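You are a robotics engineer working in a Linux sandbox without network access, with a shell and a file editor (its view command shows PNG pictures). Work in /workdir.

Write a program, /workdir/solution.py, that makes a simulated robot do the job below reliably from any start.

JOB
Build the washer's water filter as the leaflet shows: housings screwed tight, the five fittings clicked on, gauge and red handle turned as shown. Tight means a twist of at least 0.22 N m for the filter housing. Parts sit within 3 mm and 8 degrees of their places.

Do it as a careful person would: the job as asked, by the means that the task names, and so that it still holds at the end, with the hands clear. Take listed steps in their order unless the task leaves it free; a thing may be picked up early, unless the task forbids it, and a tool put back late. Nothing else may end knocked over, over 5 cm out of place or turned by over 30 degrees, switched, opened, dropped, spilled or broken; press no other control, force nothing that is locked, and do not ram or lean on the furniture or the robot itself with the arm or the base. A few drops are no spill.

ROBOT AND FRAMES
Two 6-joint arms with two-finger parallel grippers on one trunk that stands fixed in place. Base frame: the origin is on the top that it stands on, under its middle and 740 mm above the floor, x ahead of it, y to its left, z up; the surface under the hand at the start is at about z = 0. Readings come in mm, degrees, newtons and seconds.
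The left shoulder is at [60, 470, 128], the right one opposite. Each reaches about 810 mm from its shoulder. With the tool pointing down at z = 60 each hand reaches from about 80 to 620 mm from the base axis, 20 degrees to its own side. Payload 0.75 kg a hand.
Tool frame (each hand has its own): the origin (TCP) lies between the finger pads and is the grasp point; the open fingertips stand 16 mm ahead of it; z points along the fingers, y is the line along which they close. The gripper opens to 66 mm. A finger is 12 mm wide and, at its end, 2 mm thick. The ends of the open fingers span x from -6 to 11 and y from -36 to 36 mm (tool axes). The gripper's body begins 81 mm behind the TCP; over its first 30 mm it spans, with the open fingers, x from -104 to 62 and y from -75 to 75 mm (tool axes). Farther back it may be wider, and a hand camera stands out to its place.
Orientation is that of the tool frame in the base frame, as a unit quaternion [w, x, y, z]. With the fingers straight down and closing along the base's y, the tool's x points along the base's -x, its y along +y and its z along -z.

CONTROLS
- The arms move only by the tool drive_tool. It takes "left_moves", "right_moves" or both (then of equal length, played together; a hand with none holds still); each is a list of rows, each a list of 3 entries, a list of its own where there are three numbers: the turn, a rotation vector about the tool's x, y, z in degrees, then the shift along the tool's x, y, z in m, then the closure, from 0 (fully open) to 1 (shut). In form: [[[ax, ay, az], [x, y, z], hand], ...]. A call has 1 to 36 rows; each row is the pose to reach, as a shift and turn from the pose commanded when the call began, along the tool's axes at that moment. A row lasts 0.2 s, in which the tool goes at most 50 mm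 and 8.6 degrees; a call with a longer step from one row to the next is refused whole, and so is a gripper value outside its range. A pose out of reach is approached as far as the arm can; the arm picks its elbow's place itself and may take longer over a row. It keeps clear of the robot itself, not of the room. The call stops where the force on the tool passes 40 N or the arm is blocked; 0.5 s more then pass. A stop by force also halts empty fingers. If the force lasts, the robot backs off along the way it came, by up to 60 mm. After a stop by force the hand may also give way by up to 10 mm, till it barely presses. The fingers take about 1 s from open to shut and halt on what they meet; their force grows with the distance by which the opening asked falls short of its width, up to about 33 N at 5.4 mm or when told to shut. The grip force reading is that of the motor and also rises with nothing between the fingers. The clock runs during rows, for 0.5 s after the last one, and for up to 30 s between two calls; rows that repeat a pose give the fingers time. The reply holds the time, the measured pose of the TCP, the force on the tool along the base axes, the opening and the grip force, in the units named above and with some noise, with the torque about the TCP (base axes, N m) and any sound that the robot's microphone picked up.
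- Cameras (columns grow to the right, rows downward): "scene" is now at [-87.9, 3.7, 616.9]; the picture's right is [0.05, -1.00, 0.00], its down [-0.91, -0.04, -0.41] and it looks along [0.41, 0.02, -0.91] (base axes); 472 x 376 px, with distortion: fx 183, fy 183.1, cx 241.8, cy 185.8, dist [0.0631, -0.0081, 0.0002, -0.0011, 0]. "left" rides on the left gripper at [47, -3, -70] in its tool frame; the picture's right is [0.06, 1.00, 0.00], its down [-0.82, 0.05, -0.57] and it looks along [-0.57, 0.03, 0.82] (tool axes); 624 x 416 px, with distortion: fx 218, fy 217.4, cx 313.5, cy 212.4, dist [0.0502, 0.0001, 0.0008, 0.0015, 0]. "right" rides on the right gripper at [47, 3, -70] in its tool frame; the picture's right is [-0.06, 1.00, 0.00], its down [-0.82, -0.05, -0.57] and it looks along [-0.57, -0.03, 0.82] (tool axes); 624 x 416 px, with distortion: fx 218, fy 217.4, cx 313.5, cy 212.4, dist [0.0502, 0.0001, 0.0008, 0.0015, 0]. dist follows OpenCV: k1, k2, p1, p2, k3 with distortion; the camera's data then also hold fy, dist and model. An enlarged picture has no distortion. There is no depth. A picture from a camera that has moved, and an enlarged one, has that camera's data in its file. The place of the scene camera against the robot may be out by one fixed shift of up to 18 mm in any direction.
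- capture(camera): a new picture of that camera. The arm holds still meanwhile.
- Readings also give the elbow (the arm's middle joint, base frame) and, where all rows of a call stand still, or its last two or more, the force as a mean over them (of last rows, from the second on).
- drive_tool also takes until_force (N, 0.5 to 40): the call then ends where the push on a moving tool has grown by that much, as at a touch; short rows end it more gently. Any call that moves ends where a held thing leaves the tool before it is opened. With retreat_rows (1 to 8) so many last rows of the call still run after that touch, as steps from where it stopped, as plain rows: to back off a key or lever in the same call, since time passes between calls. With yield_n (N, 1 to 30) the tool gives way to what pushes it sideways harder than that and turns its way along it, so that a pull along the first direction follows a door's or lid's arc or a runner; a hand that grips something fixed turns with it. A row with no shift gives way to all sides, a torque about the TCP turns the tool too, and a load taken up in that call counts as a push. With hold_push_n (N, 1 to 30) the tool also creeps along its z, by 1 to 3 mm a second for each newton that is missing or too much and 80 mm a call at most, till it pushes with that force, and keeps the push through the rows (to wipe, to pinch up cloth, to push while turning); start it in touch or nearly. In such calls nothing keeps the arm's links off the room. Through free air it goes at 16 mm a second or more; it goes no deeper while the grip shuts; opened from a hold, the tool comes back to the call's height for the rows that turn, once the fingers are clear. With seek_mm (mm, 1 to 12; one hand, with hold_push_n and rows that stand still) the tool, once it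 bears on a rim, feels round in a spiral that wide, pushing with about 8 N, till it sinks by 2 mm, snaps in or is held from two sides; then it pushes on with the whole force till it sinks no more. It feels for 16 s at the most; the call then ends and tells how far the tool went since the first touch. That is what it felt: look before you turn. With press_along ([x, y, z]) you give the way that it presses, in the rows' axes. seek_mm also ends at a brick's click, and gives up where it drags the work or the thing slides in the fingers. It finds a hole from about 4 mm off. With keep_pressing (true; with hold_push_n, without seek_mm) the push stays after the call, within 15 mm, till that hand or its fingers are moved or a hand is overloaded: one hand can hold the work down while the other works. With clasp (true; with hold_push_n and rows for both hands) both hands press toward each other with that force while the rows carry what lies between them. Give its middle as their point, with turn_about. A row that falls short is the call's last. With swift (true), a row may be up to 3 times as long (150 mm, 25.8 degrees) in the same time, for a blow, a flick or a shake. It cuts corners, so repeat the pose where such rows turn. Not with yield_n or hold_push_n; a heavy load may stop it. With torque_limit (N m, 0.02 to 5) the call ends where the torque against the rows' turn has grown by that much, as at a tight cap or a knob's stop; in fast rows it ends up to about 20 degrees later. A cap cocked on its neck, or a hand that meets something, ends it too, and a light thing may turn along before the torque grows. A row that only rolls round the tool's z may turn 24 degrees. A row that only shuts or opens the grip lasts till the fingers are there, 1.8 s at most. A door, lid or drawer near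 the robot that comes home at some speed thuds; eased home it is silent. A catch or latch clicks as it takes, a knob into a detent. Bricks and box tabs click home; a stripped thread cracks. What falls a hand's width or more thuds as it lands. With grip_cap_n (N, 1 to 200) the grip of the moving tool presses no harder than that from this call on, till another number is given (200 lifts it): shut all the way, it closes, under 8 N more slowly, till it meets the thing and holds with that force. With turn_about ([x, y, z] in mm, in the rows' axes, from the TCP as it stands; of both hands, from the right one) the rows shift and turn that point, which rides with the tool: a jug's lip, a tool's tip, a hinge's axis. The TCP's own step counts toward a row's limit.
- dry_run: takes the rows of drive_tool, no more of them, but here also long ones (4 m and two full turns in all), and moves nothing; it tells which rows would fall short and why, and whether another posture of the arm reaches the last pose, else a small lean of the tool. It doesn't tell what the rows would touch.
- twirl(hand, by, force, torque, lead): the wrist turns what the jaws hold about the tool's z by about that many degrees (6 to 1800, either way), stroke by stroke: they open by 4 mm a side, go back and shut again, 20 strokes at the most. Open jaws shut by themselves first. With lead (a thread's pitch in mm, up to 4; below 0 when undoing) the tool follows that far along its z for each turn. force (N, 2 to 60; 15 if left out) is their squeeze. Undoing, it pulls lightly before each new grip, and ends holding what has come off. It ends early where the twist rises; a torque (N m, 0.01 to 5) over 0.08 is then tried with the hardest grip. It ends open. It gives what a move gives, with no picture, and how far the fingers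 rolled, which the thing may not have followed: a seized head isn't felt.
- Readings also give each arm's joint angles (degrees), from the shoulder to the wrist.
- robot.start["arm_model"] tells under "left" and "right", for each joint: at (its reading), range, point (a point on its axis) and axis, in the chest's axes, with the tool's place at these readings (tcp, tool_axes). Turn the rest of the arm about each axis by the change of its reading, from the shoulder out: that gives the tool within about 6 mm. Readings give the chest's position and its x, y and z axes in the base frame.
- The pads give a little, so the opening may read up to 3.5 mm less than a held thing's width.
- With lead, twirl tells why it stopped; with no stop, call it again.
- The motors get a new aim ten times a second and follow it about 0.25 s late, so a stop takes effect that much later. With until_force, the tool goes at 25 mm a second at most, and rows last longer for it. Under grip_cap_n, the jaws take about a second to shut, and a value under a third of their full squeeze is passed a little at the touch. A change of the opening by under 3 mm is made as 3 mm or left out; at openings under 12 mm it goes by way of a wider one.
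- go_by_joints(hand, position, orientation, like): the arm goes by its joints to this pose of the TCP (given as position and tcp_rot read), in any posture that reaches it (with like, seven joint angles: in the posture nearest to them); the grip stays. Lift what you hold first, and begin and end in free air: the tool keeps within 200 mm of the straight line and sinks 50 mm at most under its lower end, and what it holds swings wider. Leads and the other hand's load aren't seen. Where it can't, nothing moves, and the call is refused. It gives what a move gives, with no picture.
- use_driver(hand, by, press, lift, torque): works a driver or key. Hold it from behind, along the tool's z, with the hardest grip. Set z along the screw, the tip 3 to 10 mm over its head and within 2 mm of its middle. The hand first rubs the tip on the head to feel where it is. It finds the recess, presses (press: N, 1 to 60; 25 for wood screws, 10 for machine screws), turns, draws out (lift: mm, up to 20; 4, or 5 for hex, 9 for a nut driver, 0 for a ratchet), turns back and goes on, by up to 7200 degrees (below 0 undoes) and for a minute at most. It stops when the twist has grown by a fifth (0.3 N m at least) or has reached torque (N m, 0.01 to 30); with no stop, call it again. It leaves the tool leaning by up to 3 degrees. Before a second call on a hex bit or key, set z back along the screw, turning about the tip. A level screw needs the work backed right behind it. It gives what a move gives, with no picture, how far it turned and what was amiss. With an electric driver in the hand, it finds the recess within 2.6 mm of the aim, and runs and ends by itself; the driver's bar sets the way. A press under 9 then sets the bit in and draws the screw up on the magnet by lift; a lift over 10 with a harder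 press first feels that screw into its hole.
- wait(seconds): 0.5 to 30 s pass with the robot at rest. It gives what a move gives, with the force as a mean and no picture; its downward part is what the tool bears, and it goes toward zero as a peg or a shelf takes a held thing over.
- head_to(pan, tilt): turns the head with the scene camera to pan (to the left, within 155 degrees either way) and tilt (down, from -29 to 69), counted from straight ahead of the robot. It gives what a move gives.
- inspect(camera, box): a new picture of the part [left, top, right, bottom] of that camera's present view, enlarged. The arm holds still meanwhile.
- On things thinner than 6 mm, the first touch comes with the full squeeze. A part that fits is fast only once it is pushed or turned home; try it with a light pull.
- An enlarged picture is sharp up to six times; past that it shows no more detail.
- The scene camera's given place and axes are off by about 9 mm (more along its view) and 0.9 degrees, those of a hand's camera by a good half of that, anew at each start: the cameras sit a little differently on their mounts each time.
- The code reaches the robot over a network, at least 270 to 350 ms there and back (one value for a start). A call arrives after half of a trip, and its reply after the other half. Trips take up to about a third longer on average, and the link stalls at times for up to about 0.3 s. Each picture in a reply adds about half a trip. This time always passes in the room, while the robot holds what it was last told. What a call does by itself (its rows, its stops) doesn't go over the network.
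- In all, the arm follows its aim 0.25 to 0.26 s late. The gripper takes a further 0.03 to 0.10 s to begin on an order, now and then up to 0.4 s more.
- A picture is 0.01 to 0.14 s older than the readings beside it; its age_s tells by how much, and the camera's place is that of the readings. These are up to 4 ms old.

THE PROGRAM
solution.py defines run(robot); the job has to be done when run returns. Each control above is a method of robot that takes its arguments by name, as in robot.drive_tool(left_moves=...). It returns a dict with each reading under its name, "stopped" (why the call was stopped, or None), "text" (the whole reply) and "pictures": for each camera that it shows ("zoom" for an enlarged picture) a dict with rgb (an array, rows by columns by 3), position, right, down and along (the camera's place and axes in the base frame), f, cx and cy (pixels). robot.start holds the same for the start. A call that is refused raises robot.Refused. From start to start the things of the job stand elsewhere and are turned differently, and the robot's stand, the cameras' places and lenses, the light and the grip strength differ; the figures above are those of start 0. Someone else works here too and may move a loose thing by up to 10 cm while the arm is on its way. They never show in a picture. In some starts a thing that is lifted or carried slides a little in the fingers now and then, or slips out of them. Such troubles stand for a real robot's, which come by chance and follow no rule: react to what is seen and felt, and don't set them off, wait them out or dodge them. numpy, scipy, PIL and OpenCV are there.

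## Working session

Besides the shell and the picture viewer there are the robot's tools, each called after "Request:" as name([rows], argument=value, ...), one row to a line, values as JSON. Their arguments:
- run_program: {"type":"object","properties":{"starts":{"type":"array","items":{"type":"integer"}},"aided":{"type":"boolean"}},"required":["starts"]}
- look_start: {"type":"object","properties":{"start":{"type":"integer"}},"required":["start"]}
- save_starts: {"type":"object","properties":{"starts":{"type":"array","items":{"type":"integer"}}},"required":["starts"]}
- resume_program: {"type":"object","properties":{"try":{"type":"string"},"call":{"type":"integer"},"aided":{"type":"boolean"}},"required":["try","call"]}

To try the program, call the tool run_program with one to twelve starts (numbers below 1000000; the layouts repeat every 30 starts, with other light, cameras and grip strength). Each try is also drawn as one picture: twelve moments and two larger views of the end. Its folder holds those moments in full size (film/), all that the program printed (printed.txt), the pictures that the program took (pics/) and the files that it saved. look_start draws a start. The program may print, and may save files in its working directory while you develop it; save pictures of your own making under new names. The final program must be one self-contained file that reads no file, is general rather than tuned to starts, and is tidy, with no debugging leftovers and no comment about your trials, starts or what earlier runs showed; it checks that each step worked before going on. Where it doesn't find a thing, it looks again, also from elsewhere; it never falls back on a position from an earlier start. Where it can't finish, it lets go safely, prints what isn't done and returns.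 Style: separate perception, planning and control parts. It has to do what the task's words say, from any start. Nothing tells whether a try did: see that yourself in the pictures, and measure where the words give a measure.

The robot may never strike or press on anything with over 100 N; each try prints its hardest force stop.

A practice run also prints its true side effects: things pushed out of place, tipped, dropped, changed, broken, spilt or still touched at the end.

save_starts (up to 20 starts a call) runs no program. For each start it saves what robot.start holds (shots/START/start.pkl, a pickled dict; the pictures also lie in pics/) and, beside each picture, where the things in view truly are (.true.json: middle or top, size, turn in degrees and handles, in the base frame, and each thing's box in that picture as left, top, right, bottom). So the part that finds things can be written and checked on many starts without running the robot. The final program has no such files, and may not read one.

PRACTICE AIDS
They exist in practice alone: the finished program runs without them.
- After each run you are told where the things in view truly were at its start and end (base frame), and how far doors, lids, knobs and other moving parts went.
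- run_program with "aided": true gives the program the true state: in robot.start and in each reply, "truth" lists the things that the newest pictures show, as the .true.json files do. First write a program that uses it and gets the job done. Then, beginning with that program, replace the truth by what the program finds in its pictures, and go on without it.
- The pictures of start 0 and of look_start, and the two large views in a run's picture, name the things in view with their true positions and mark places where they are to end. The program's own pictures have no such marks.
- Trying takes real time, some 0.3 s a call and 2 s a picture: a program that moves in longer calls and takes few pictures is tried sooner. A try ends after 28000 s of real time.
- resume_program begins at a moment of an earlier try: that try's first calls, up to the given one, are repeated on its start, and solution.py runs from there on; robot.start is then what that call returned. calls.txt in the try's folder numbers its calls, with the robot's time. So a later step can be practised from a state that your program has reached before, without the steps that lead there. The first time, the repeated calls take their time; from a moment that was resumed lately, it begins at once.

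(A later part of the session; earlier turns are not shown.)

```bash
cd /workdir && cat src/d_edges.py src/e_kinematics.py
```

```text
# ======================================================================================
# Perception: fitting the outline of a model to the edges in a picture
# ======================================================================================

OPPONENT = np.array([[0.33, 0.34, 0.33], [0.9, -0.9, 0.0], [0.45, 0.45, -0.9]], np.float32)


class View:
    """A picture with its lens. Points are given in the camera's frame: right, down, along."""

    def __init__(self, picture, balance=1.0):
        self.rgb = np.asarray(picture["rgb"], np.float32) * np.float32(balance)
        self.height, self.width = self.rgb.shape[:2]
        self.f = np.array([picture["f"], picture.get("fy", picture["f"])], float)
        self.centre = np.array([picture["cx"], picture["cy"]], float) - PIXEL_ORIGIN
        self.dist = np.array(picture.get("dist", np.zeros(5)), float)
        axes = np.array([picture["right"], picture["down"], picture["along"]]).T
        self.stated = pose(picture["position"], Rotation.from_matrix(axes).as_matrix())
        self.colour = cv2.GaussianBlur(self.rgb, (0, 0), 0.7) @ OPPONENT.T

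    def project(self, points):
        z = np.maximum(points[..., 2], 1e-3)
        x, y = np.clip(points[..., 0] / z, -2.2, 2.2), np.clip(points[..., 1] / z, -2.2, 2.2)
        k1, k2, p1, p2, _ = self.dist
        r2 = x * x + y * y
        gain = 1 + k1 * r2 + k2 * r2 * r2
        u = x * gain + 2 * p1 * x * y + p2 * (r2 + 2 * x * x)
        v = y * gain + 2 * p2 * x * y + p1 * (r2 + 2 * y * y)
        return np.stack([u, v], -1) * self.f + self.centre

    def rays(self, pixels):
        K = np.array([[self.f[0], 0, self.centre[0]], [0, self.f[1], self.centre[1]], [0, 0, 1]])
        flat = cv2.undistortPoints(np.asarray(pixels, float).reshape(-1, 1, 2), K, self.dist)[:, 0]
        return unit(np.column_stack([flat, np.ones(len(flat))]))

    def inside(self, pixels, margin=0):
        return np.all((pixels >= margin) & (pixels <= np.array([self.width, self.height]) - 1 - margin), -1)

    def sample(self, pixels, image=None):
        """Interpolated values at a table of pixels (rows x columns x 2)."""
        image = self.colour if image is None else image
        return cv2.remap(image, pixels.astype(np.float32), None, cv2.INTER_LINEAR, borderMode=cv2.BORDER_REPLICATE)


def white_balance(view):
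    """The gains that give the table, which fills most of the working area, its usual colour."""
    spots = np.stack(np.meshgrid(np.arange(50, 500, 8), np.arange(-550, 550, 8), 0), -1).reshape(-1, 3)
    seen = apply(inverse(view.stated), spots)
    pixels = view.project(seen)
    colours = view.sample(pixels[view.inside(pixels) & (seen[:, 2] > 0)][None], view.rgb)[0]
    bright = colours[colours[:, 0] > 0.5 * np.percentile(colours[:, 0], 80)]
    return np.array(TABLE) / np.median(bright, 0)


def overhead(views):
    """Views from one place, joined into that of a camera which looks straight down: a pixel is a millimetre."""
    eye = views[0].stated[:3, 3]
    picture = dict(rgb=np.zeros((900, 1340, 3)), f=eye[2], cx=670 - eye[1], cy=780 - eye[0], position=eye,
                   right=[0, -1, 0], down=[-1, 0, 0], along=[0, 0, -1])
    blank = View(picture)
    rays = blank.rays(np.stack(np.meshgrid(np.arange(blank.width), np.arange(blank.height)), -1)) @ blank.stated[:3, :3].T
    total, weights = 0.0, 1e-9
    for view in views:
        pixels = view.project(rays @ view.stated[:3, :3]).reshape(blank.height, blank.width, 2)
        inset = np.minimum(pixels, [view.width - 1, view.height - 1] - pixels).min(-1, keepdims=True)
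        weight = np.maximum(inset, 0) ** 2 * (view.f[0] / 500) ** 8
        total, weights = total + weight * view.sample(pixels, view.rgb), weights + weight
    return View(dict(picture, rgb=total / weights))


class Outline:
    """The edges of a body that should show in a view, with the step in colour expected across each."""

    def __init__(self, view, solids, T, others=(), density=3.0):
        eye = inverse(T)[:3, 3]
        spacing = max(0.6, density * np.linalg.norm(eye) / view.f[0])
        pieces = [solid.outline(eye, spacing / solid.weight) for solid in solids if solid.weight]
        points, tangents = (np.concatenate(column) for column in zip(*pieces))
        seen = apply(T, points)
        keep = (seen[:, 2] > 15) & view.inside(view.project(seen), 3)
        points, tangents, seen = points[keep], tangents[keep] @ T[:3, :3].T, seen[keep]
        rays, across = unit(seen), unit(np.cross(seen, tangents)) * (1.1 / view.f[0])
        fan = np.concatenate([rays, unit(rays + across), unit(rays - across)])
        depth, colour = cast([(solids, T)], np.zeros(3), fan)
        other_depth, other_colour = cast(others, np.zeros(3), fan)
        colour = np.where((other_depth < depth)[:, None], other_colour, colour).reshape(3, -1, 3)
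        reach = np.linalg.norm(seen, axis=1)
        step = (colour[1] - colour[2]) @ OPPONENT.T
        keep = (depth[:len(seen)] > reach - 0.4) & (other_depth.reshape(3, -1).min(0) > reach - 1.0)
        keep &= np.linalg.norm(step, axis=1) > 22
        pixels = view.project(seen)
        along = unit(view.project(seen + 0.05 * tangents) - pixels)
        normals = np.stack([-along[:, 1], along[:, 0]], 1)
        normals *= np.sign(np.sum(normals * (view.project(rays + across) - pixels), 1))[:, None]
        self.view, self.kept = view, keep
        self.points, self.pixels, self.normals, self.step = points[keep], pixels[keep], normals[keep], step[keep]

    def __len__(self):
        return len(self.points)

    def likeness(self, change):
        """How much measured changes of colour (edges x places x 3) resemble the expected steps, 0 to 1."""
        size = np.linalg.norm(self.step, axis=1)[:, None]
        along = np.einsum("ijk,ik->ij", change, self.step) / size
        cosine = along / (np.linalg.norm(change, axis=2) + 2.0)
        return np.clip(along / (0.3 * size), 0, 1) * np.clip((cosine - 0.45) / 0.35, 0, 1), along

    def search(self, reach):
        """Each edge's offset along its normal within reach pixels, and how well it matches."""
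        stride = 0.5 if reach < 8 else 1.0
        offsets = np.arange(-reach - 2, reach + 2.01, stride)
        places = self.pixels[:, None] + offsets[None, :, None] * self.normals[:, None]
        profile = self.view.sample(places)
        gap = round(1 / stride)
        likeness, along = self.likeness(profile[:, 2 * gap:] - profile[:, :-2 * gap])
        offsets, rows = offsets[gap + 1:-gap - 1], np.arange(len(self))
        before, here, after = along[:, :-2], along[:, 1:-1], along[:, 2:]
        likeness = likeness[:, 1:-1] * (here >= before) * (here > after)
        strength = np.sqrt(np.clip(here / np.linalg.norm(self.step, axis=1)[:, None], 0, 1))
        best = np.argmax(likeness * strength / (1 + (offsets / reach) ** 2), 1)
        a, b, c = before[rows, best], here[rows, best], after[rows, best]
        fraction = np.clip(0.5 * (a - c) / np.minimum(a - 2 * b + c, -1e-6), -0.5, 0.5)
        return offsets[best] + stride * fraction, likeness[rows, best]

    def best_shift(self, reach):
        """The shift of the whole outline, within reach pixels, that matches best, and its score."""
        stride = max(1.5, reach / 16)
        smooth = cv2.GaussianBlur(self.view.colour, (0, 0), 0.4 * stride)
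        line = np.arange(-round(reach / stride), round(reach / stride) + 1) * stride
        shifts = np.stack(np.meshgrid(line, line), -1).reshape(-1, 2)
        places = self.pixels[:, None] + shifts[None]
        gap = stride * self.normals[:, None]
        change = self.view.sample(places + gap, smooth) - self.view.sample(places - gap, smooth)
        score = self.likeness(change)[0].mean(0) * (1 - 0.15 * np.sum(shifts ** 2, 1) / reach ** 2)
        return shifts[score.argmax()], score.max()

    def jacobian(self, T):
        """Pixels along each normal for each unit of a nudge of the body."""
        moved = [self.view.project(apply(nudged(T, 0.01 * e), self.points)) for e in np.eye(6)]
        return np.einsum("kij,ij->ik", np.array(moved) - self.pixels, self.normals) / 0.01


@dataclass
class Fit:
    """A body's pose in the camera's frame, the share and number of its edges found, and the pose's weight."""
    pose: np.ndarray
    score: float = 0.0
    edges: int = 0
    information: np.ndarray = None


def fit_body(view, solids, guess, prior, others=(), reach=6.0):
    """Pull the body's outline onto the picture's edges; prior is the guess's covariance, along its own axes."""
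    T, firmness = guess, np.linalg.inv(prior)
    if reach > 8:
        outline = Outline(view, solids, T, others, density=5.0)
        if len(outline) < 8:
            return Fit(T)
        J = outline.jacobian(T)
        shift = outline.normals @ outline.best_shift(reach)[0]
        T = nudged(T, np.linalg.solve(J.T @ J / len(J) + firmness, J.T @ shift / len(J)))
    fit = Fit(T)
    first = float(np.clip(reach / 3, min(reach, 6), 14))
    for span in (first, (first + 2) / 2, 3.0, 2.0):
        outline = Outline(view, solids, T, others)
        if len(outline) < 8:
            return Fit(T)
        offset, likeness = outline.search(span)
        J, step = outline.jacobian(T), np.zeros(6)
        noise = (0.25 * span) ** 2 * max(1.0, len(J) / 40)
        for scale in span * np.array([1.0, 0.7, 0.5, 0.35, 0.3]):
            weight = likeness / (1 + ((offset - J @ step) / scale) ** 2) ** 2
            information = J.T @ (J * weight[:, None]) / noise
            pull = J.T @ (weight * offset) / noise - firmness @ difference(T, guess)
            step = np.linalg.solve(information + firmness, pull)
        T = nudged(T, step)
        found = likeness * (np.abs(offset - J @ step) < 1.2)
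        fit = Fit(T, float(found.mean()), int(found.sum()), information)
    return fit


def spread(shift, turn):
    """A covariance from standard deviations: a number or three for the shift, and the same for the turn."""
    return np.diag(np.concatenate([np.ones(3) * shift, np.ones(3) * turn]) ** 2)


def carried(covariance, T):
    """The covariance of a frame's pose, as that of a body which stands at T in that frame."""
    R, p = T[:3, :3], T[:3, 3]
    A = np.zeros((6, 6))
    A[:3, :3] = A[3:, 3:] = R.T
    A[:3, 3:] = R.T @ np.cross(p, np.eye(3)) * (np.pi / 180)
    return A @ covariance @ A.T
# ======================================================================================
# The arms' kinematics, and what the pictures tell about their errors
# ======================================================================================

HANDS = ("left", "right")
UPPER_ARM, FOREARM, HAND_LENGTH = np.array([60.0, 0.0, 300.0]), 300.0, 200.0


class Linkage:
    """An arm of six joints: waist, shoulder, elbow, forearm roll, wrist pitch and wrist roll."""

    def __init__(self, start, hand):
        model = start["arm_model"][hand]
        self.shoulder = np.array(model["point"][1]) + UP * start["chest position"][2]
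        self.sense = float(np.sign(model["axis"][0][2]))
        self.limits = np.array(model["range"], float)[[0, 1, 3, 4, 5, 6]]

    def chain(self, q):
        """Elbow, wrist and tool pose."""
        upper = rot_z(self.sense * q[0]) @ rot_y(q[1])
        fore = upper @ rot_y(q[2])
        R = fore @ rot_z(self.sense * q[3]) @ rot_y(q[4]) @ rot_z(self.sense * q[5])
        elbow = self.shoulder + upper @ UPPER_ARM
        wrist = elbow + FOREARM * fore[:, 2]
        return elbow, wrist, pose(wrist + HAND_LENGTH * R[:, 2], R)

    def tool(self, q):
        return self.chain(q)[2]

    def joints(self, T):
        """The elbow-up joint angles for a tool pose, or None beyond the arm's length."""
        wrist = T[:3, 3] - HAND_LENGTH * T[:3, 2] - self.shoulder
        upper, crook = np.linalg.norm(UPPER_ARM), heading(UPPER_ARM[[2, 0]])
        cosine = (wrist @ wrist - upper ** 2 - FOREARM ** 2) / (2 * upper * FOREARM)
        if abs(cosine) > 1:
            return None
        bend, waist = math.acos(cosine), heading(wrist)
        lean = heading((wrist[2], math.hypot(*wrist[:2])))
        shoulder = lean - heading((upper + FOREARM * cosine, FOREARM * math.sin(bend))) - crook
        elbow = math.degrees(bend) + crook
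        R = (rot_z(waist) @ rot_y(shoulder + elbow)).T @ T[:3, :3]
        roll, spin = heading(R[:2, 2]), heading((-R[2, 0], R[2, 1]))
        pitch = heading((R[2, 2], math.hypot(R[0, 2], R[1, 2])))
        return np.array([self.sense * waist, shoulder, elbow, self.sense * roll, pitch, self.sense * spin])

    def slack(self, q):
        """Degrees to the nearest joint limit, the stretched elbow or the straight wrist."""
        if q is None:
            return -90.0
        return min((q - self.limits[:, 0]).min(), (self.limits[:, 1] - q).min(), q[2] - 22, q[4] - 15, 110 - abs(q[3]))

    def jacobian(self, q):
        """Shift and turn of the tool along the base's axes for each degree of each joint."""
        T = self.tool(q)
        moved = [self.tool(q + 0.01 * e) for e in np.eye(6)]
        return np.array([[*(U - T)[:3, 3], *rotation_vector(U[:3, :3] @ T[:3, :3].T)] for U in moved]).T / 0.01


def gravity_load(q):
    """The weight's moment about each joint, in shares of a typical one."""
    upper, fore, roll, pitch = np.radians([q[1] + 11.3, q[1] + q[2], q[3], q[4]])
    hand = math.sin(fore) * math.cos(pitch) + math.cos(fore) * math.sin(pitch) * math.cos(roll)
    tip = math.cos(fore) * math.sin(pitch) + math.sin(fore) * math.cos(pitch) * math.cos(roll)
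    return np.array([0, math.sin(upper) + 0.6 * math.sin(fore) + 0.15 * hand, math.sin(fore) + 0.25 * hand,
                     -math.sin(fore) * math.sin(pitch) * math.sin(roll), tip, 0])


def tool_reading(reply, hand):
    w, x, y, z = reply[hand + "_tcp_rot"]
    return pose(reply[hand + "_position"], Rotation.from_quat([x, y, z, w]).as_matrix())


class Calibration:
    """Joint offsets, gravity flex and camera mounts of both arms, the head camera's error and the manifold's
    place, estimated together from all sightings of the manifold by an iterated Kalman filter."""

    ARM = {"left": slice(0, 18), "right": slice(18, 36)}
    HEAD, PLACE = slice(36, 42), slice(42, 45)
    WOBBLE = spread(0.4, 0.13)

    def __init__(self, start):
        self.arms = {hand: Linkage(start, hand) for hand in HANDS}
        self.nominal = {hand: inverse(tool_reading(start, hand)) @ View(start["pictures"][hand]).stated
                        for hand in HANDS}
        arm = [0.7, 0.7, 0.7, 2.5, 2.0, 3.0] + [0.01, 0.4, 0.6, 0.8, 0.6, 0.01] + [6, 6, 6, 0.5, 0.5, 0.5]
        self.prior = np.diag(np.array(2 * arm + [12, 12, 12, 0.8, 0.8, 0.8] + [300, 300, 90]) ** 2.0)
        self.origin = np.zeros(45)
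        self.state, self.covariance, self.sightings = self.origin.copy(), self.prior.copy(), []

    def flex(self, hand, q, state=None):
        """True joint angles less those read."""
        errors = (self.state if state is None else state)[self.ARM[hand]]
        return errors[:6] + errors[6:12] * (gravity_load(q) - [0, 1.1, 1.0, 0, 0, 0])

    def true_tool(self, hand, reading, state=None):
        q = self.arms[hand].joints(reading)
        return reading if q is None else self.arms[hand].tool(q + self.flex(hand, q, state))

    def read_joints(self, hand, T):
        """The joint readings at which the tool truly has this pose."""
        q = self.arms[hand].joints(T)
        return None if q is None else q - self.flex(hand, q - self.flex(hand, q))

    def mount(self, hand, state=None):
        """The hand camera's pose in the tool's frame."""
        return nudged(self.nominal[hand], (self.state if state is None else state)[self.ARM[hand]][12:])

    def camera(self, name, stated, state=None):
        state = self.state if state is None else state
        if name not in HANDS:
            shift, turn = state[self.HEAD].reshape(2, 3)
            return pose(stated[:3, 3] + shift, rotation(turn) @ stated[:3, :3])
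        return self.true_tool(name, stated @ inverse(self.nominal[name]), state) @ self.mount(name, state)

    def manifold(self, state=None):
        x, y, yaw = (self.state if state is None else state)[self.PLACE]
        return pose((x, y, 0), rot_z(yaw))

    def linearise(self, predict, state):
        T = predict(state)
        return T, np.array([difference(predict(state + 0.01 * e), T) for e in np.eye(len(state))]).T / 0.01

    def expect(self, predict):
        """A predicted pose with its covariance."""
        T, J = self.linearise(predict, self.state)
        return T, J @ self.covariance @ J.T

    def manifold_in(self, name, stated):
        return lambda state: inverse(self.camera(name, stated, state)) @ self.manifold(state)

    def tool_in(self, hand):
        return lambda state: inverse(self.mount(hand, state))

    def absorb(self, predict, fit, noise, about):
        """One Kalman step, linearised about the given state."""
        T, J = self.linearise(predict, about)
        noise = noise + np.linalg.inv(fit.information + 1e-6 * np.eye(6))
        surprise = difference(fit.pose, T) - J @ (self.state - about)
        gain = self.covariance @ J.T @ np.linalg.inv(J @ self.covariance @ J.T + noise)
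        keep = np.eye(len(about)) - gain @ J
        self.state = self.state + gain @ surprise
        self.covariance = keep @ self.covariance @ keep.T + gain @ noise @ gain.T

    def update(self, predict, fit, noise):
        self.sightings.append((predict, fit, noise))
        self.absorb(predict, fit, noise, self.state)

    def refit(self):
        """Go through all sightings again, now linearised about the best estimate."""
        about, self.state, self.covariance = self.state, self.origin.copy(), self.prior.copy()
        for sighting in self.sightings:
            self.absorb(*sighting, about)

    def place_manifold(self, T, doubt=(25, 25, 4)):
        """Start the manifold's place afresh."""
        self.state[self.PLACE] = [*T[:2, 3], heading(T[:2, 0])]
        self.covariance[self.PLACE, :] = self.covariance[:, self.PLACE] = 0
        self.loosen(doubt)

    def loosen(self, doubt):
        """Allow that the manifold has moved by about so much in x, y and heading."""
        self.covariance[self.PLACE, self.PLACE] += np.diag(np.square(doubt))
        self.origin, self.prior, self.sightings = self.state.copy(), self.covariance.copy(), []
```

```bash
cd /workdir && cat src/f_finder.py src/g_world.py
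```

```text
# ======================================================================================
# Perception: finding things by the colours that nothing known explains
# ======================================================================================

UPRIGHT, LYING, INVERTED = 0, 90, 180       # a posture is the angle between a part's axis and the vertical
NEEDLE = 225.0


def posture_of(T):
    return UPRIGHT if T[2, 2] > 0.7 else INVERTED if T[2, 2] < -0.7 else LYING


def askew(T):
    return abs(angle_between(T[:3, 2], UP) - posture_of(T)) > 4


def resting(kind, tilt, spot, yaw, spin=0.0):
    """The pose of a thing that rests so tilted with its middle over the spot."""
    R = rot_z(yaw) @ rotation([tilt, 0, 0]) @ rot_z(spin)
    T = pose(spot - R[:, 2] * kind.height / 2, R)
    return shifted(T, UP * (spot[2] - kind.lowest(T)))


def stances(kind, leaning=False):
    """The tilts, headings and spins in which a thing rests on a level top, or else leans on something."""
    if kind is MANIFOLD:
        return [(UPRIGHT, yaw, 0) for yaw in range(0, 360, 6)]
    if kind is LEAFLET:
        return [(UPRIGHT, yaw, 0) for yaw in range(-120, -59, 3)]
    reversible = kind is COLLAR or kind in CARTRIDGES
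    if leaning:
        spins = range(0, 180, 45) if kind is HANDLE else [0]
        return list(itertools.product(range(18, 90 if reversible else 180, 18), range(0, 360, 30), spins))
    ends = [UPRIGHT] if reversible else [UPRIGHT, INVERTED]
    sides = [LYING] + {GAUGE: [67], HANDLE: [127]}.get(kind, [])
    return ([(end, yaw, 0) for end in ends for yaw in (range(0, 180, 20) if kind is HANDLE else [0])]
            + [(side, yaw, 0) for side in sides for yaw in range(0, 180 * len(ends), 15)])


def tint(rgb):
    v = np.log(np.asarray(rgb, np.float32) + 10)
    return np.stack([v[..., 0] - v[..., 1], v[..., 2] - v[..., 1], v.mean(-1)], -1)


def resemblance(a, b, hue=0.2, light=0.5):
    return np.exp(-0.5 * np.sum(((a - b) / np.float32([hue, hue, light])) ** 2, -1))


@dataclass
class Find:
    """A thing's pose in the base frame, the area and share of it that show its colours, and the share of edges."""
    pose: np.ndarray
    area: float
    share: float
    score: float = 0.0

    def merit(self):
        return self.area * (self.score + 0.2)


class Scan:
    """A view at half size, with a map of how strange each pixel is, given the table and the known bodies."""

    def __init__(self, view, camera, bodies, shunned, doubt=1.0):
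        self.view, self.camera, self.eye, self.doubt = view, camera, camera[:3, 3], doubt
        self.tints = tint(cv2.resize(view.rgb, (view.width // 2, view.height // 2), interpolation=cv2.INTER_AREA))
        self.shape = self.tints.shape[:2]
        grid = np.stack(np.meshgrid(np.arange(self.shape[1]), np.arange(self.shape[0])), -1)
        self.rays = (view.rays(2 * grid + 0.5) @ camera[:3, :3].T).reshape(*self.shape, 3)
        self.even_out(grid / self.shape[::-1] - 0.5)
        self.strange = 1 - resemblance(self.tints, tint(TABLE), 0.05, 0.45)
        self.depth, self.bodies, self.gains = np.full(self.shape, np.inf), [], {}
        self.explain(shunned)
        self.open = cv2.dilate(np.isfinite(self.depth).astype(np.uint8), np.ones((9, 9))) == 0
        self.explain(bodies)

    def table_edges(self):
        """Lines on the table's plane that enclose the largest bare area."""
        bare = cv2.erode(((self.strange < 0.3) & np.isinf(self.depth)).astype(np.uint8), np.ones((7, 7)))
        outline = max(cv2.findContours(bare, cv2.RETR_EXTERNAL, cv2.CHAIN_APPROX_SIMPLE)[0], key=cv2.contourArea)
        corners = cv2.approxPolyDP(cv2.convexHull(outline), 2, True)[:, 0]
        return ConvexHull([self.ground(corner, 0.0)[:2] for corner in corners]).equations

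    def keep_within(self, edges):
        spots = self.eye[:2] + self.rays[..., :2] * (20 - self.eye[2]) / np.minimum(self.rays[..., 2:], -0.05)
        self.open &= (spots @ edges[:, :2].T + edges[:, 2]).max(-1) < 0

    def even_out(self, places):
        """Take the light's slow changes, as the bare table shows them, out of the tints."""
        x, y = places[..., 0], places[..., 1]
        terms, off = np.stack([1 + 0 * x, x, y, x * x, x * y, y * y], -1), self.tints - tint(TABLE)
        bare = resemblance(off, 0, 0.04, 0.6) > 0.5
        factors = np.linalg.solve(terms[bare].T @ terms[bare] + 20 * np.eye(6), terms[bare].T @ off[bare])
        self.tints = self.tints - (terms @ factors).astype(np.float32)

    def explain(self, bodies):
        depth, colour = cast(bodies, self.eye, self.rays.reshape(-1, 3))
        depth, tints = depth.reshape(self.shape), tint(colour).reshape(self.tints.shape)
        rows, columns = np.nonzero(depth < self.depth)
        for down, right in itertools.product((-2, 0, 2), repeat=2):
            at = np.clip(rows + down, 0, self.shape[0] - 1), np.clip(columns + right, 0, self.shape[1] - 1)
            self.strange[at] = np.minimum(self.strange[at], 1 - resemblance(self.tints[at], tints[rows, columns], 0.25, 0.6))
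        self.depth, self.gains = np.minimum(self.depth, depth), {}
        self.bodies += [(solids, inverse(self.camera) @ T) for solids, T in bodies]

    def gain(self, colour):
        """For each pixel, how much it speaks for a surface of this colour."""
        colour = tuple(colour)
        if colour not in self.gains:
            against = np.where(np.isfinite(self.depth), 0.2, 0.6)
            self.gains[colour] = self.strange * (1.1 * resemblance(self.tints, tint(colour)) - 0.1) - against * (1 - self.strange)
        return self.gains[colour]

    def pixel(self, points):
        return (self.view.project(apply(inverse(self.camera), points)) - 0.5) / 2

    def ground(self, pixel, height):
        """The point at this height that shows at the pixel."""
        ray = self.camera[:3, :3] @ self.view.rays(2 * np.asarray(pixel) + 0.5)[0]
        return self.eye + ray * (height - self.eye[2]) / min(ray[2], -0.05)

    def match(self, kind, T, reach=0.0):
        """Slide a thing over its support by up to reach, to where it explains the most."""
        middle = kind.middle(T)
        scale = self.view.f[0] / 2 / max((middle - self.eye) @ self.camera[:3, 2], 20)
        corners = self.pixel(apply(T, np.concatenate([solid.corners for solid in kind.solids])))
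        low, high = np.maximum(corners.min(0), 0).astype(int), np.minimum(corners.max(0) + 2, self.shape[::-1]).astype(int)
        stride = max(1, int(math.sqrt(np.prod(np.maximum(high - low, 0)) / 900)))
        rows, columns = np.mgrid[low[1]:max(high[1], low[1]):stride, low[0]:max(high[0], low[0]):stride].reshape(2, -1)
        depth, colour = cast([(kind.solids, T)], self.eye, self.rays[rows, columns])
        step = max(1, round(reach * scale / 10))
        line = np.arange(-int(reach * scale / step), int(reach * scale / step) + 1) * step
        shifts = np.stack(np.meshgrid(line, line), -1).reshape(-1, 2)
        total, shown = np.zeros(len(shifts)), np.zeros(len(shifts))
        for c in np.unique(colour[np.isfinite(depth)], axis=0):
            own = np.isfinite(depth) & np.all(colour == c, 1)
            r, k = rows[own, None] + shifts[:, 1], columns[own, None] + shifts[:, 0]
            at = np.clip(r, 0, self.shape[0] - 1), np.clip(k, 0, self.shape[1] - 1)
            seen = (r == at[0]) & (k == at[1]) & (self.depth[at] > depth[own, None])
            total, shown = total + np.sum(self.gain(c)[at] * seen, 0), shown + seen.sum(0)
        best = total.argmax()
        moved = self.ground(self.pixel(middle) + shifts[best], middle[2]) - middle if reach else 0.0
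        return Find(shifted(T, moved), total[best] * (stride / scale) ** 2, total[best] / max(shown[best], 1))

    def seeds(self, kind, count):
        """The middles of the largest patches that have one of the kind's key colours."""
        mask = (np.max([self.gain(colour) for colour in kind.keys], 0) > 0.45) & self.open
        _, _, stats, middles = cv2.connectedComponentsWithStats(cv2.morphologyEx(mask.astype(np.uint8), cv2.MORPH_OPEN, np.ones((2, 2))))
        order = 1 + np.argsort(-stats[1:, cv2.CC_STAT_AREA])
        return [middles[i] for i in order[:count] if stats[i, cv2.CC_STAT_AREA] >= 8]

    def refine(self, kind, T, shift=5.0, turn=8.0):
        """Fit a resting thing's edges, beginning at this pose."""
        middle = kind.middle(T)
        pixels = shift * self.view.f[0] / np.linalg.norm(middle - self.eye)
        rise, tilt = (5.0, 6.0) if askew(T) else (2.0 * self.doubt, 0.5 * self.doubt)
        prior = carried(spread((shift, shift, rise), (tilt, tilt, turn)), inverse(pose(middle)) @ T)
        if kind is HANDLE and posture_of(T) == LYING:
            prior[5, 5] += 8.0 ** 2
        fit = fit_body(self.view, kind.solids, inverse(self.camera) @ T, prior, self.bodies, max(4.0, 1.3 * pixels))
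        find = self.match(kind, self.camera @ fit.pose)
        find.score = fit.score if fit.edges >= 8 else 0.0
        return find

    def search(self, kind, floor, count=3, leaning=False):
        """Likely poses of things of this kind, the best first; floor gives the support's height at a spot."""
        finds, reach = [], 0.5 * max(kind.height, kind.radius) + 4
        for seed in self.seeds(kind, count):
            rough = []
            for tilt, yaw, spin in stances(kind, leaning):
                first = resting(kind, tilt, np.zeros(3), yaw, spin)
                lift = kind.middle(first)[2]
                level = floor(self.ground(seed, PLATE_TOP + lift))
                first = shifted(first, self.ground(seed, level + lift) - UP * lift)
                find = self.match(kind, first, reach)
                far = np.abs(find.pose - first).max() > 0.7 * reach
                rough.append(self.match(kind, find.pose, reach) if far else find)
            rough.sort(key=lambda find: -find.area)
            tried = []
            for find in rough:
                if find.share > 0.2 and find.area > 0.7 * rough[0].area and len(tried) < 3 + reach / 15 and all(
                        np.linalg.norm(difference(find.pose, T)[3:]) > min(40, 350 / reach + 1) for T in tried):
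                    tried.append(find.pose)
                    finds.append(self.refine(kind, self.match(kind, find.pose, 0.2 * reach + 2).pose, 4 + reach / 10))
        return sorted(finds, key=lambda find: -find.merit())


def dial_yaw(view, T):
    """By how much the gauge at T, in the camera's frame, is turned about its axis; None if its needle is unclear."""
    angles = np.radians(np.arange(360))
    spokes = np.linspace(4, 11.5, 12)[:, None, None] * np.stack([np.cos(angles), np.sin(angles), 0 * angles], 1)
    pixels = view.project(apply(T, spokes + UP * GAUGE.height))
    light = view.sample(pixels)[..., 0]
    dark = np.percentile(1 - light / np.median(light), 25, axis=0)
    best = int(dark.argmax())
    near = best + np.arange(-10, 11)
    weights = np.maximum(dark[near % 360] - dark[best] / 2, 0)
    if not view.inside(pixels).all() or dark[best] < 0.12 or np.roll(dark, -best)[20:-20].max() > 0.6 * dark[best]:
        return None
    return wrap(weights @ near / weights.sum() - NEEDLE)
# ======================================================================================
# Planning: what stands where, and how much room there is
# ======================================================================================

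STAGES = [list(zip(FITTINGS, PEGS)), [(COLLAR, cup) for cup in CUPS], list(zip(CARTRIDGES, CUPS)),
          [(HOUSING, cup) for cup in CUPS]]
STEPS = [step for stage in STAGES for step in stage]


class Trouble(Exception):
    """A step did not go as planned."""


@dataclass(eq=False)
class Part:
    """A loose part has a pose in the base frame, unless it is lost or held; a mounted one has a seat on the manifold."""
    kind: Kind
    pose: np.ndarray = None
    seat: np.ndarray = None
    lost_at: np.ndarray = None      # where it was last known to be
    snapped: bool = False
    turned: float = 0.0


class World:
    def __init__(self, calibration):
        self.calibration, self.leaflet, self.table = calibration, None, None
        self.parts = [Part(kind) for kind, _ in STEPS]
        self.stand = stand_bodies([arm.shoulder for arm in calibration.arms.values()])

    def manifold(self):
        return self.calibration.manifold()

    def loose(self, kind=None):
        return [part for part in self.parts if part.seat is None and kind in (None, part.kind)]

    def mounted(self, kind, at):
        return next((part for part in self.parts if part.kind is kind and part.seat is not None
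                     and tuple(part.seat[:2, 3]) == at), None)

    def adopt(self, kind, at):
        """Count a part that has dropped neatly onto its seat as mounted, unless its heading matters."""
        for part in self.loose(kind) if kind not in (GAUGE, HANDLE) else ():
            if part.pose is not None and part.pose[2, 2] > 0.9:
                if np.linalg.norm((inverse(self.manifold()) @ part.pose)[:2, 3] - at) < 6:
                    part.pose, part.seat = None, pose((*at, kind.home))
                    return True
        return False

    def things(self, without=None, manifold=None):
        """The manifold and the parts, as bodies."""
        M = self.manifold() if manifold is None else manifold
        places = [(part, part.pose if part.seat is None else M @ part.seat) for part in self.parts if part is not without]
        return [(MANIFOLD.solids, M)] + [(part.kind.solids, T) for part, T in places if T is not None]

    def fixtures(self):
        return self.stand + ([] if self.leaflet is None else [(LEAFLET.solids, self.leaflet)])

    def floor(self, spot):
        """The height of what a thing at this spot would rest on."""
        return PLATE_TOP if np.all(np.abs(apply(inverse(self.manifold()), spot)[:2]) < (164, 63)) else 0.0


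class Space:
    """Tells how near points come to a set of bodies."""

    def __init__(self, bodies):
        self.solids = [(solid, inverse(T)) for solids, T in bodies for solid in solids]
        self.middles = np.array([apply(T, solid.middle) for solids, T in bodies for solid in solids])
        self.extents = np.array([solid.extent for solid, _ in self.solids])

    def distances(self, points, far):
        gaps = np.full(len(points), float(far))
        near = cdist(self.middles, points) < (self.extents + far)[:, None]
        for i in np.flatnonzero(near.any(1)):
            solid, back = self.solids[i]
            gaps[near[i]] = np.minimum(gaps[near[i]], solid.distance(apply(back, points[near[i]])))
        return gaps


@functools.cache
def hand_skin(opening):
    """Points on the gripper in the tool's frame, with the room that each needs."""
    solids = gripper_solids(opening)
    fingers, palm = skin(solids[:4], 11), skin(solids[4:], 22)
    return np.concatenate([fingers, palm]), np.concatenate([np.zeros(len(fingers)), np.full(len(palm), 4.0)])


class Room:
    """The free room of one arm, which may hold a part at a given pose in its tool's frame."""
    AMPLE = 30.0

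    def __init__(self, arm, bodies):
        self.arm, self.space = arm, Space(bodies)

    def gaps(self, q, opening, load=None):
        """The least distance to any body, and to the table."""
        elbow, wrist, T = self.arm.chain(q)
        points, radii = hand_skin(round(opening))
        links = np.concatenate([np.linspace(apply(T, (0, 0, -135)), wrist, 3), np.linspace(wrist, elbow, 7)])
        held = np.zeros((0, 3)) if load is None else load
        points = np.concatenate([apply(T, np.concatenate([points, held])), links])
        radii = np.concatenate([radii, np.zeros(len(held)), np.full(len(links), 44.0)])
        return min(self.AMPLE, (self.space.distances(points, self.AMPLE + 44) - radii).min()), (points[:, 2] - radii).min()

    def station(self, T, opening, away, distance):
        """The cost of working at a tool pose that is reached along a line; inf where it can't be done."""
        postures = [self.arm.joints(shifted(T, away * d)) for d in np.linspace(0, distance, 2 + int(distance / 25))]
        slack = min(self.arm.slack(q) for q in postures)
        if slack < 4 or np.ptp(postures, axis=0).max() > 45:
            return np.inf
        least = self.AMPLE
        for q in postures:
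            gap, height = self.gaps(q, opening)
            least = min(least, gap)
            if least < 4 or height < 1.5:
                return np.inf
        return 30 / least + 12 / slack + abs(postures[0][5]) / 150 + abs(postures[0][3]) / 100

    def route(self, start, goal, opening, load=None):
        """Corners in joint space that lead from start to goal over whatever is in the way."""

        def raised(q):
            T = self.arm.tool(q)
            options = [self.arm.joints(shifted(T, UP * height)) for height in (40, 90, 150)]
            options += [q - [0, angle, 0, 0, 0, 0] for angle in (8, 18, 32)]
            return [tuple(q)] + [tuple(p) for p in options if self.arm.slack(p) > 1 and np.abs(p - q).max() < 60]

        @functools.cache
        def gap(a, b):
            count = 2 + int(np.abs(np.subtract(a, b) * [10, 10, 8, 5, 4, 2]).max() / 20)
            return min(min(self.gaps(q, opening, load)) for q in np.linspace(a, b, count))

        def length(path):
            return np.linalg.norm(np.diff(path, axis=0) * [8, 8, 6, 3, 3, 1], axis=1).sum() + 20 * len(path)

        first, last = tuple(start), tuple(goal)
        paths = [[first, a, b, last] for a in raised(start) for b in raised(goal)]
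        paths += [[first, a, (a[0], -25, 85, 0, 100, a[5]), (b[0], -25, 85, 0, 100, b[5]), b, last] for _, a, b, _ in paths]
        for margin in (24, 14, 6):
            for path in sorted(paths, key=length):
                if (gap(*path[:2]) > min(margin, gap(first, first) - 2) and gap(*path[-2:]) > min(margin, gap(last, last) - 2)
                        and all(gap(a, b) > margin for a, b in zip(path[1:-2], path[2:-1]))):
                    return [np.array(b) for a, b in zip(path, path[1:]) if a != b]
        raise Trouble("there is no free way for the arm")
```

```bash
cd /workdir && cat src/h_planner.py src/k_drive.py
```

```text
# ======================================================================================
# Planning: grasps, and the moves that bring a part upright to the hand that can mount it
# ======================================================================================

PAD = np.array([3.0, 0.0, 8.0])
SPINS = range(0, 360, 15)


@dataclass(eq=False)
class Grasp:
    """The tool's pose in the part's frame, the width gripped, and the lean from a grip straight down its axis."""
    tool: np.ndarray
    width: float
    lean: float = 0.0

    def opening(self):
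        return min(OPEN_WIDTH, self.width + 16)


def grasp_at(kind, spin, lean=0.0, side=1):
    """The grasp whose camera looks along spin in the part's frame; a collar is taken by its wall on that side."""
    R, level, width = tool_axes(spin, lean), kind.grip - PAD[2], kind.width
    if kind is COLLAR:
        return Grasp(pose(UP * (kind.grip - FINGERTIP + 0.09 * abs(lean)) - R @ (3.6, side * 25, FINGERTIP), R), width, lean)
    if abs(lean) > 90:
        level, width = 9.0, 2 * kind.solids[0].radius
    elif kind is HANDLE and abs(wrap(spin, 180)) > 45:
        level, width = 24.0, 47.4
    return Grasp(pose(UP * level - R @ PAD, R), width, lean)


def mounting_grasps(kind):
    spins, sides = ((0, 180) if kind is HANDLE else SPINS), ((1, -1) if kind is COLLAR else (1,))
    return [grasp_at(kind, spin, lean, side) for lean in ((0, 15) if kind is HOUSING else (0,)) for spin in spins for side in sides]


def handling_grasps(kind, T):
    """Grasps for moving a part that rests at T, or for turning it over."""
    posture = posture_of(T)
    if posture != LYING:
        spins = range(0, 360, 90) if kind is HANDLE else SPINS
        leans = (0, 20, -20, 40) if posture == UPRIGHT else (132, -138, 180)
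        if kind is COLLAR:
            return [grasp_at(kind, spin, lean, side) for spin in spins for lean in (0, 20) for side in (1, -1)]
        return [grasp_at(kind, spin, lean) for spin in spins for lean in leans]
    up = heading(T[2, :2])
    ups = [90 * round(up / 90)] if kind is HANDLE else [up, up + 14, up - 14]
    leans = (42, 45, 48, 55, 65, 78, 90, 102, 115, 135)
    return [grasp for up in ups for lean in leans for grasp in (grasp_at(kind, up, -lean), grasp_at(kind, up + 180, lean))]


def approach(kind, T, grasp):
    """The direction and the distance from a grasp to where the open fingers hover clear of the part."""
    tool = T @ grasp.tool
    top = apply(T, np.concatenate([solid.corners for solid in kind.solids]))[:, 2].max()
    depth = min(top, kind.middle(T)[2] + max(kind.radius, kind.height / 2)) - apply(tool, (0, 0, FINGERTIP))[2]
    return unit(UP - tool[2, 1] * tool[:3, 1]), float(np.clip(round(depth + 22), 40, 62))


def longest_run(values, test):
    """The first and the last of the longest unbroken run of values that pass a test."""
    run = max((list(run) for passed, run in itertools.groupby(values, test) if passed), key=len, default=[0])
    return run[0], run[-1]


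def seat_yaws(kind):
    return {GAUGE: (0,), HANDLE: (0, 180)}.get(kind, SPINS)


@dataclass
class Move:
    """A part to be taken by a hand. Given a posture, it is put down so, maybe aside from a point; else it is mounted."""
    part: Part
    hand: str
    grasp: Grasp
    cost: float
    posture: str = None
    aside: np.ndarray = None


NO_MOVE = Move(None, None, None, np.inf)


class Planner:
    """Plans for one part and one seat, with the world as it is known now."""

    def __init__(self, world, part, at):
        self.world, self.part, self.kind, self.at = world, part, part.kind, at
        self.bodies = world.things(without=part) + world.fixtures()
        self.rooms = {hand: Room(arm, self.bodies) for hand, arm in world.calibration.arms.items()}
        self.known = {}

    def finishes(self):
        return {hand: self.finishing_grasps(hand) for hand in HANDS}

    def station(self, hand, T, opening, away, distance):
        key = (hand, opening, distance, *T.round(2).flat, *away.round(2))
            self.known[key] = self.rooms[hand].station(T, opening, away, distance)

    def seating(self, hand, grasp):
        """The cost and the seat, in the manifold's frame, of the best way to mount the part with this grasp."""
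        kind, options = self.kind, []
        lowest = kind.entry + 4 if kind is COLLAR else kind.home + 8
        for yaw in seat_yaws(kind):
            T = self.world.manifold() @ pose((*self.at, lowest), rot_z(yaw)) @ grasp.tool
            rise = kind.entry - lowest + (12 if kind is HOUSING else 30)
            options.append((self.station(hand, T, grasp.opening(), UP, rise), yaw))
        cost, yaw = min(options)
        return cost, pose((*self.at, kind.home), rot_z(yaw))

    def finishing_grasps(self, hand):
        if self.kind is HOUSING and self.access(hand)[0] == np.inf:
            return []
        costs = [(self.seating(hand, grasp)[0] + abs(grasp.lean) / 5, grasp) for grasp in mounting_grasps(self.kind)]
        return sorted([option for option in costs if option[0] < np.inf], key=lambda option: option[0])

    def access(self, hand):
        """The cost and the pose of the open hand's best place straight above the mounted part."""
        top = apply(self.world.manifold(), (*self.at, max(self.kind.home + self.kind.height, PIN_TOP + 10)))
        poses = [pose(top, tool_axes(yaw)) for yaw in SPINS]
        cost, i = min((self.station(hand, T, OPEN_WIDTH, UP, 35), i) for i, T in enumerate(poses))
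        return cost, shifted(poses[i], UP * 32)

    def handling(self, hand, T, grasp):
        """The cost of taking the part from T, or of leaving it there."""
        tool = shifted(T, UP * max(0.0, -self.kind.lowest(T))) @ grasp.tool
        return np.inf if tool[2, 2] > -0.35 else self.station(hand, tool, grasp.opening(), *approach(self.kind, T, grasp))

    def direct(self, T, enough=0.0):
        """The cheapest move that mounts the part from T."""
        best = NO_MOVE
        for hand in HANDS if posture_of(T) == UPRIGHT else ():
            for finish, grasp in self.finishes[hand]:
                if finish < best.cost > enough:
                    cost = finish + self.handling(hand, T, grasp)
                    best = Move(self.part, hand, grasp, cost) if cost < best.cost else best
        return best

    def spots(self):
        """Free places on the table, the roomiest near the seat first."""
        grid = np.stack(np.meshgrid(np.arange(30, 490, 30.0), np.arange(-420, 421, 30.0), 10.0), -1).reshape(-1, 3)
        room = Space(self.bodies).distances(grid, 90) - self.kind.radius
        seat = apply(self.world.manifold(), (*(self.at or (0, 0)), 0))
        cost = np.linalg.norm(grid - seat, axis=1) / (100 if self.at else 1000) + 200 / np.maximum(room, 1)
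        return [grid[i] * [1, 1, 0] for i in np.argsort(cost) if room[i] > 15]

    def rest(self, grasp, posture, spot, yaw):
        """The part at rest in a posture; lying, it is rolled so that the fingers close level."""
        return resting(self.kind, posture, spot, yaw, 90 - heading(-grasp.tool[:2, 2]) if posture == LYING else 0.0)

    def suits(self, grasp, posture):
        """Whether the gripper stays above the table when it leaves the part in this posture."""
        tool = self.rest(grasp, posture, np.zeros(3), 0) @ grasp.tool
        points, radii = hand_skin(round(grasp.opening()))
        return tool[2, 2] < -0.35 and (apply(tool, points)[:, 2] - radii).min() > 1.5

    def prospect(self, T):
        """The cost of going on from a resting pose: by mounting if it stands, else by standing it up."""
        if posture_of(T) == UPRIGHT:
            return self.direct(T, enough=9.0).cost
        grasps = [grasp for grasp in handling_grasps(self.kind, T)[:10] if self.suits(grasp, UPRIGHT)]
        return min((self.handling(hand, T, grasp) for hand in HANDS for grasp in grasps), default=np.inf)

    def put_down(self, hand, grasp, posture, aside=None):
        """The cost and the pose of the best place to leave the part: for the next move, or aside from a point."""

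        def within(spot, name, reach):
            return 170 < np.linalg.norm((spot - self.rooms[name].arm.shoulder)[:2]) < reach

        options = []
        for spot in self.spots if self.suits(grasp, posture) else []:
            if aside is not None:
                fitting = within(spot, hand, 520) and np.linalg.norm((spot - aside)[:2]) > 170
            else:
                fitting = posture == LYING or any(self.finishes[name] and within(spot, name, 575) for name in HANDS)
            if fitting and within(spot, hand, 700) and len(options) < 5:
                rests = [self.rest(grasp, posture, spot, yaw) for yaw in range(0, 360, 30)]
                for cost, i in sorted((self.handling(hand, T, grasp), i) for i, T in enumerate(rests))[:3]:
                    if cost < np.inf and aside is None:
                        cost += self.prospect(rests[i])
                    if cost < np.inf:
                        options.append((cost + len(options) / 4, rests[i]))
                        break
        return min(options, key=lambda option: option[0], default=(np.inf, None))

    def shift(self, posture, aside=None):
        """The cheapest move that leaves the part in a posture."""
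        takes = [Move(self.part, hand, grasp, self.handling(hand, self.part.pose, grasp), posture, aside)
                 for grasp in handling_grasps(self.kind, self.part.pose) if self.suits(grasp, posture) for hand in HANDS]
        moves = {}
        for move in sorted(takes, key=lambda move: move.cost):
            style = (move.hand, move.grasp.lean, move.grasp.width)
            if move.cost < np.inf and style not in moves and sum(other.cost < np.inf for other in moves.values()) < 4:
                moves[style] = replace(move, cost=move.cost + self.put_down(move.hand, move.grasp, posture, aside)[0])
        return min(moves.values(), key=lambda move: move.cost, default=NO_MOVE)

    def next_move(self):
        move = self.direct(self.part.pose)
        if move.cost > 12:
            staging = self.shift(UPRIGHT)
            move = staging if staging.cost < move.cost else move
        if move.cost > 24 and posture_of(self.part.pose) != UPRIGHT:
            turning = self.shift(LYING)
            move = turning if turning.cost + 10 < move.cost else move
        return move


def plan_move(world, kind, at):
    """The next move towards mounting a part of this kind; a neighbour that is in the way goes first."""
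    seat = apply(world.manifold(), (*at, 0))
    parts = [part for part in world.loose(kind) if part.pose is not None]
    parts.sort(key=lambda part: np.linalg.norm(part.pose[:3, 3] - seat) + 1000 * (posture_of(part.pose) != UPRIGHT))
    for part in parts:
        move = Planner(world, part, at).next_move()
        if move.cost < np.inf:
            return move
    for part in parts:
        here = kind.middle(part.pose)
        others = [other for other in world.loose() if other is not part and other.pose is not None]
        gaps = {other: np.linalg.norm((other.kind.middle(other.pose) - here)[:2]) - other.kind.height / 3 for other in others}
        for other in sorted(others, key=gaps.get)[:3]:
            move = Planner(world, other, None).shift(posture_of(other.pose), here) if gaps[other] < 120 else NO_MOVE
            if move.cost < np.inf:
                return move
    raise Trouble(f"neither hand can take the {kind.name}" if parts else f"the {kind.name} is not to be found")
# ======================================================================================
# Control: moving one hand accurately with soft, sticky joints
# ======================================================================================

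JOINT_STIFFNESS = np.array([43.0, 265.0, 227.0, 10.0, 37.0, 12.0])      # N m per radian


def joint_sag(q):
    """How far beyond its command each joint hangs, in the middle of its friction band."""
    return gravity_load(q) * [0, 1.27, 0.35, 0.6, 0.4, 0]


def joint_friction(q):
    """Half the width of each joint's friction band."""
    return np.array([0.2, 0.35, 0.55, 0.12, 0.25, 0.3]) + np.abs(gravity_load(q)) * [0, 0.65, 0, 0, 0, 0]


class Halted(Trouble):
    """The robot ended a move early."""


class Link:
    """The connection to the robot, with its latest readings and the sounds heard."""

    def __init__(self, robot):
        self.robot, self.readings, self.sounds = robot, robot.start, []

    def call(self, control, **arguments):
        try:
            reply = getattr(self.robot, control)(**arguments)
        except self.robot.Refused as refusal:
            raise Trouble(f"{control} was refused: {refusal}") from None
        if "left_position" in reply:
            self.readings = reply
        if reply.get("heard"):
            self.sounds.append(str(reply["heard"]))
        DEV.record(control, arguments, reply)  #D
        return reply


class Hand:
    """Drives one arm in true poses: the calibration, the joints' sag and their friction are allowed for."""

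    def __init__(self, link, calibration, name):
        self.link, self.calibration, self.name = link, calibration, name
        self.arm = calibration.arms[name]
        self.command, self.opening, self.in_step = self.joints(), OPEN_WIDTH, False
        self.way, self.trim = np.zeros(6), np.zeros(6)

    def reading(self, key):
        return self.link.readings[f"{self.name}_{key}"]

    def joints(self):
        q = self.arm.joints(tool_reading(self.link.readings, self.name))
        return np.delete(self.reading("joint angles"), 2) if q is None else q

    def pose(self):
        return self.calibration.true_tool(self.name, tool_reading(self.link.readings, self.name))

    def goal(self, T):
        q = self.calibration.read_joints(self.name, T)
        if self.arm.slack(q) < -6:
            raise Trouble("a pose is out of reach")
        return q

    def rows(self, steps, **options):
        """Play steps [shift, turn] from the commanded pose, along the tool's axes."""
        closure = 1 - self.opening / OPEN_WIDTH
        moves = [[step[3:].tolist(), (step[:3] / 1000).tolist(), closure] for step in steps]
        stopped = self.link.call("drive_tool", **{self.name + "_moves": moves}, **options)["stopped"]
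        if stopped:
            self.command, self.in_step = self.joints(), False
            raise Halted(stopped)

    def send(self, corners, stride=35.0, turn=8.0):
        """Play joint commands from the present one through the corners, in steps that fit into rows."""
        commands = [self.command]
        for corner in corners:
            count = 1
            while True:
                line = np.linspace(commands[-1], corner, count + 1)
                poses = [self.arm.tool(q) for q in line]
                moves = np.array([difference(b, a) for a, b in zip(poses, poses[1:])]).reshape(-1, 2, 3)
                excess = (np.linalg.norm(moves, axis=2) / [stride, turn]).max()
                if excess <= 1:
                    break
                count = max(count + 1, int(count * excess))
            commands += list(line[1:])
        size = min(36, int(165 / turn))
        for first in range(1, len(commands), size):
            chunk, origin = commands[first:first + size], self.arm.tool(self.command)
            self.rows([difference(self.arm.tool(q), origin) for q in chunk])
            self.command = chunk[-1]

    def resync(self):
        """Make the robot's commanded pose known again; the hand must be in free air."""
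        command = self.joints() - joint_sag(self.joints())
        T = self.arm.tool(command)
        x, y, z, w = Rotation.from_matrix(T[:3, :3]).as_quat()
        self.link.call("go_by_joints", hand=self.name, position=T[:3, 3].tolist(), orientation=[w, x, y, z],
                       like=np.insert(command, 2, 0.0).tolist())
        self.command, self.in_step = command, True

    def aim(self, q):
        """The command that holds the joints at q, each at the point of moving on in its way."""
        return q - joint_sag(q) + self.way * joint_friction(q) + self.trim

    def head_for(self, travel):
        self.way, self.trim = np.sign(travel) * (np.abs(travel) > 0.1), np.zeros(6)

    def follow(self, corners):
        """Pass through corners in joint space, pausing at each so that it isn't cut."""
        commands = []
        for before, q in zip([self.joints()] + corners, corners):
            self.head_for(q - before)
            commands += [self.aim(before), self.aim(q), self.aim(q)]
        self.send(commands[:-1])
        if corners and np.abs(self.joints() - corners[-1]).max() > 4:
            self.in_step = False
            raise Trouble("the arm did not arrive")

    def line(self, T, stride=12.0):
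        """Go straight to a pose nearby."""
        start = self.pose()
        step = difference(T, start)
        shares = np.linspace(0, 1, 2 + int(np.linalg.norm(step[:3]) / stride))
        path = [self.goal(nudged(start, share * step)) for share in shares]
        commands = []
        for before, q in zip(path, path[1:]):
            self.head_for((q - before) * len(path))
            commands += [self.aim(q)] if commands else [self.aim(before), self.aim(q)]
        self.send(commands)

    def settle(self, T, onward, tolerance=0.7):
        """Come to rest just at T, each joint arriving in the way in which it goes on towards the onward pose."""
        goal = self.goal(T)
        travel = (self.goal(onward) - goal) / np.linalg.norm((onward - T)[:3, 3])
        self.way, self.trim = np.where(travel < 0, -1.0, 1.0), np.zeros(6)
        run_up = self.way * np.maximum(5 * np.abs(travel), [0.3, 0.4, 0.5, 0.5, 0.5, 0.7])
        for _ in range(5):
            end = self.aim(goal)
            back = end - run_up - 2 * self.way * joint_friction(goal)
            self.send([back, back, end - run_up, end - run_up / 2, end])
            miss = goal - self.joints()
            error = (self.pose() - T)[:3, 3]
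            DEV.note("      settle", error, miss)  #D
            if np.linalg.norm(error * [1, 1, 0.3]) < tolerance and np.abs(miss).max() < 1.0:
                break
            self.trim += 0.5 * np.clip(miss, -1.5, 1.5)

    def advance(self, T, push=0.0, stride=3.0):
        """Go on from where the hand settled, pressing down with so many newtons where it is held up."""
        q = self.goal(T)
        torques = np.degrees(self.arm.jacobian(q)[2]) * -push / 1000
        self.send([self.aim(q) + np.degrees(torques / JOINT_STIFFNESS)], stride)

    def grip(self, opening):
        self.opening = opening
        self.send([self.command])
        return self.reading("width")

    def withdraw(self, opening, offset):
        """Stop pressing, set the fingers and move away."""
        if self.in_step:
            self.head_for(np.zeros(6))
            self.send([self.aim(self.joints())])
        if opening != self.opening:
            self.grip(opening)
        if self.in_step:
            self.line(shifted(self.pose(), offset))
        else:
            self.back_off(np.linalg.norm(offset))

    def vertical(self, height):
        up = self.pose()[:3, :3].T @ UP
        return [np.concatenate([up * z, np.zeros(3)]) for z in np.linspace(0, height, 2 + int(abs(height) / 12))[1:]]

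    def back_off(self, height):
        """Rise without knowing the commanded pose."""
        self.rows(self.vertical(height))
        self.resync()

    def touch_down(self):
        """Go straight down until something is touched."""
        self.in_step = False
        with contextlib.suppress(Halted):
            self.rows(self.vertical(-min(self.pose()[2, 3], 400)), until_force=8)
```

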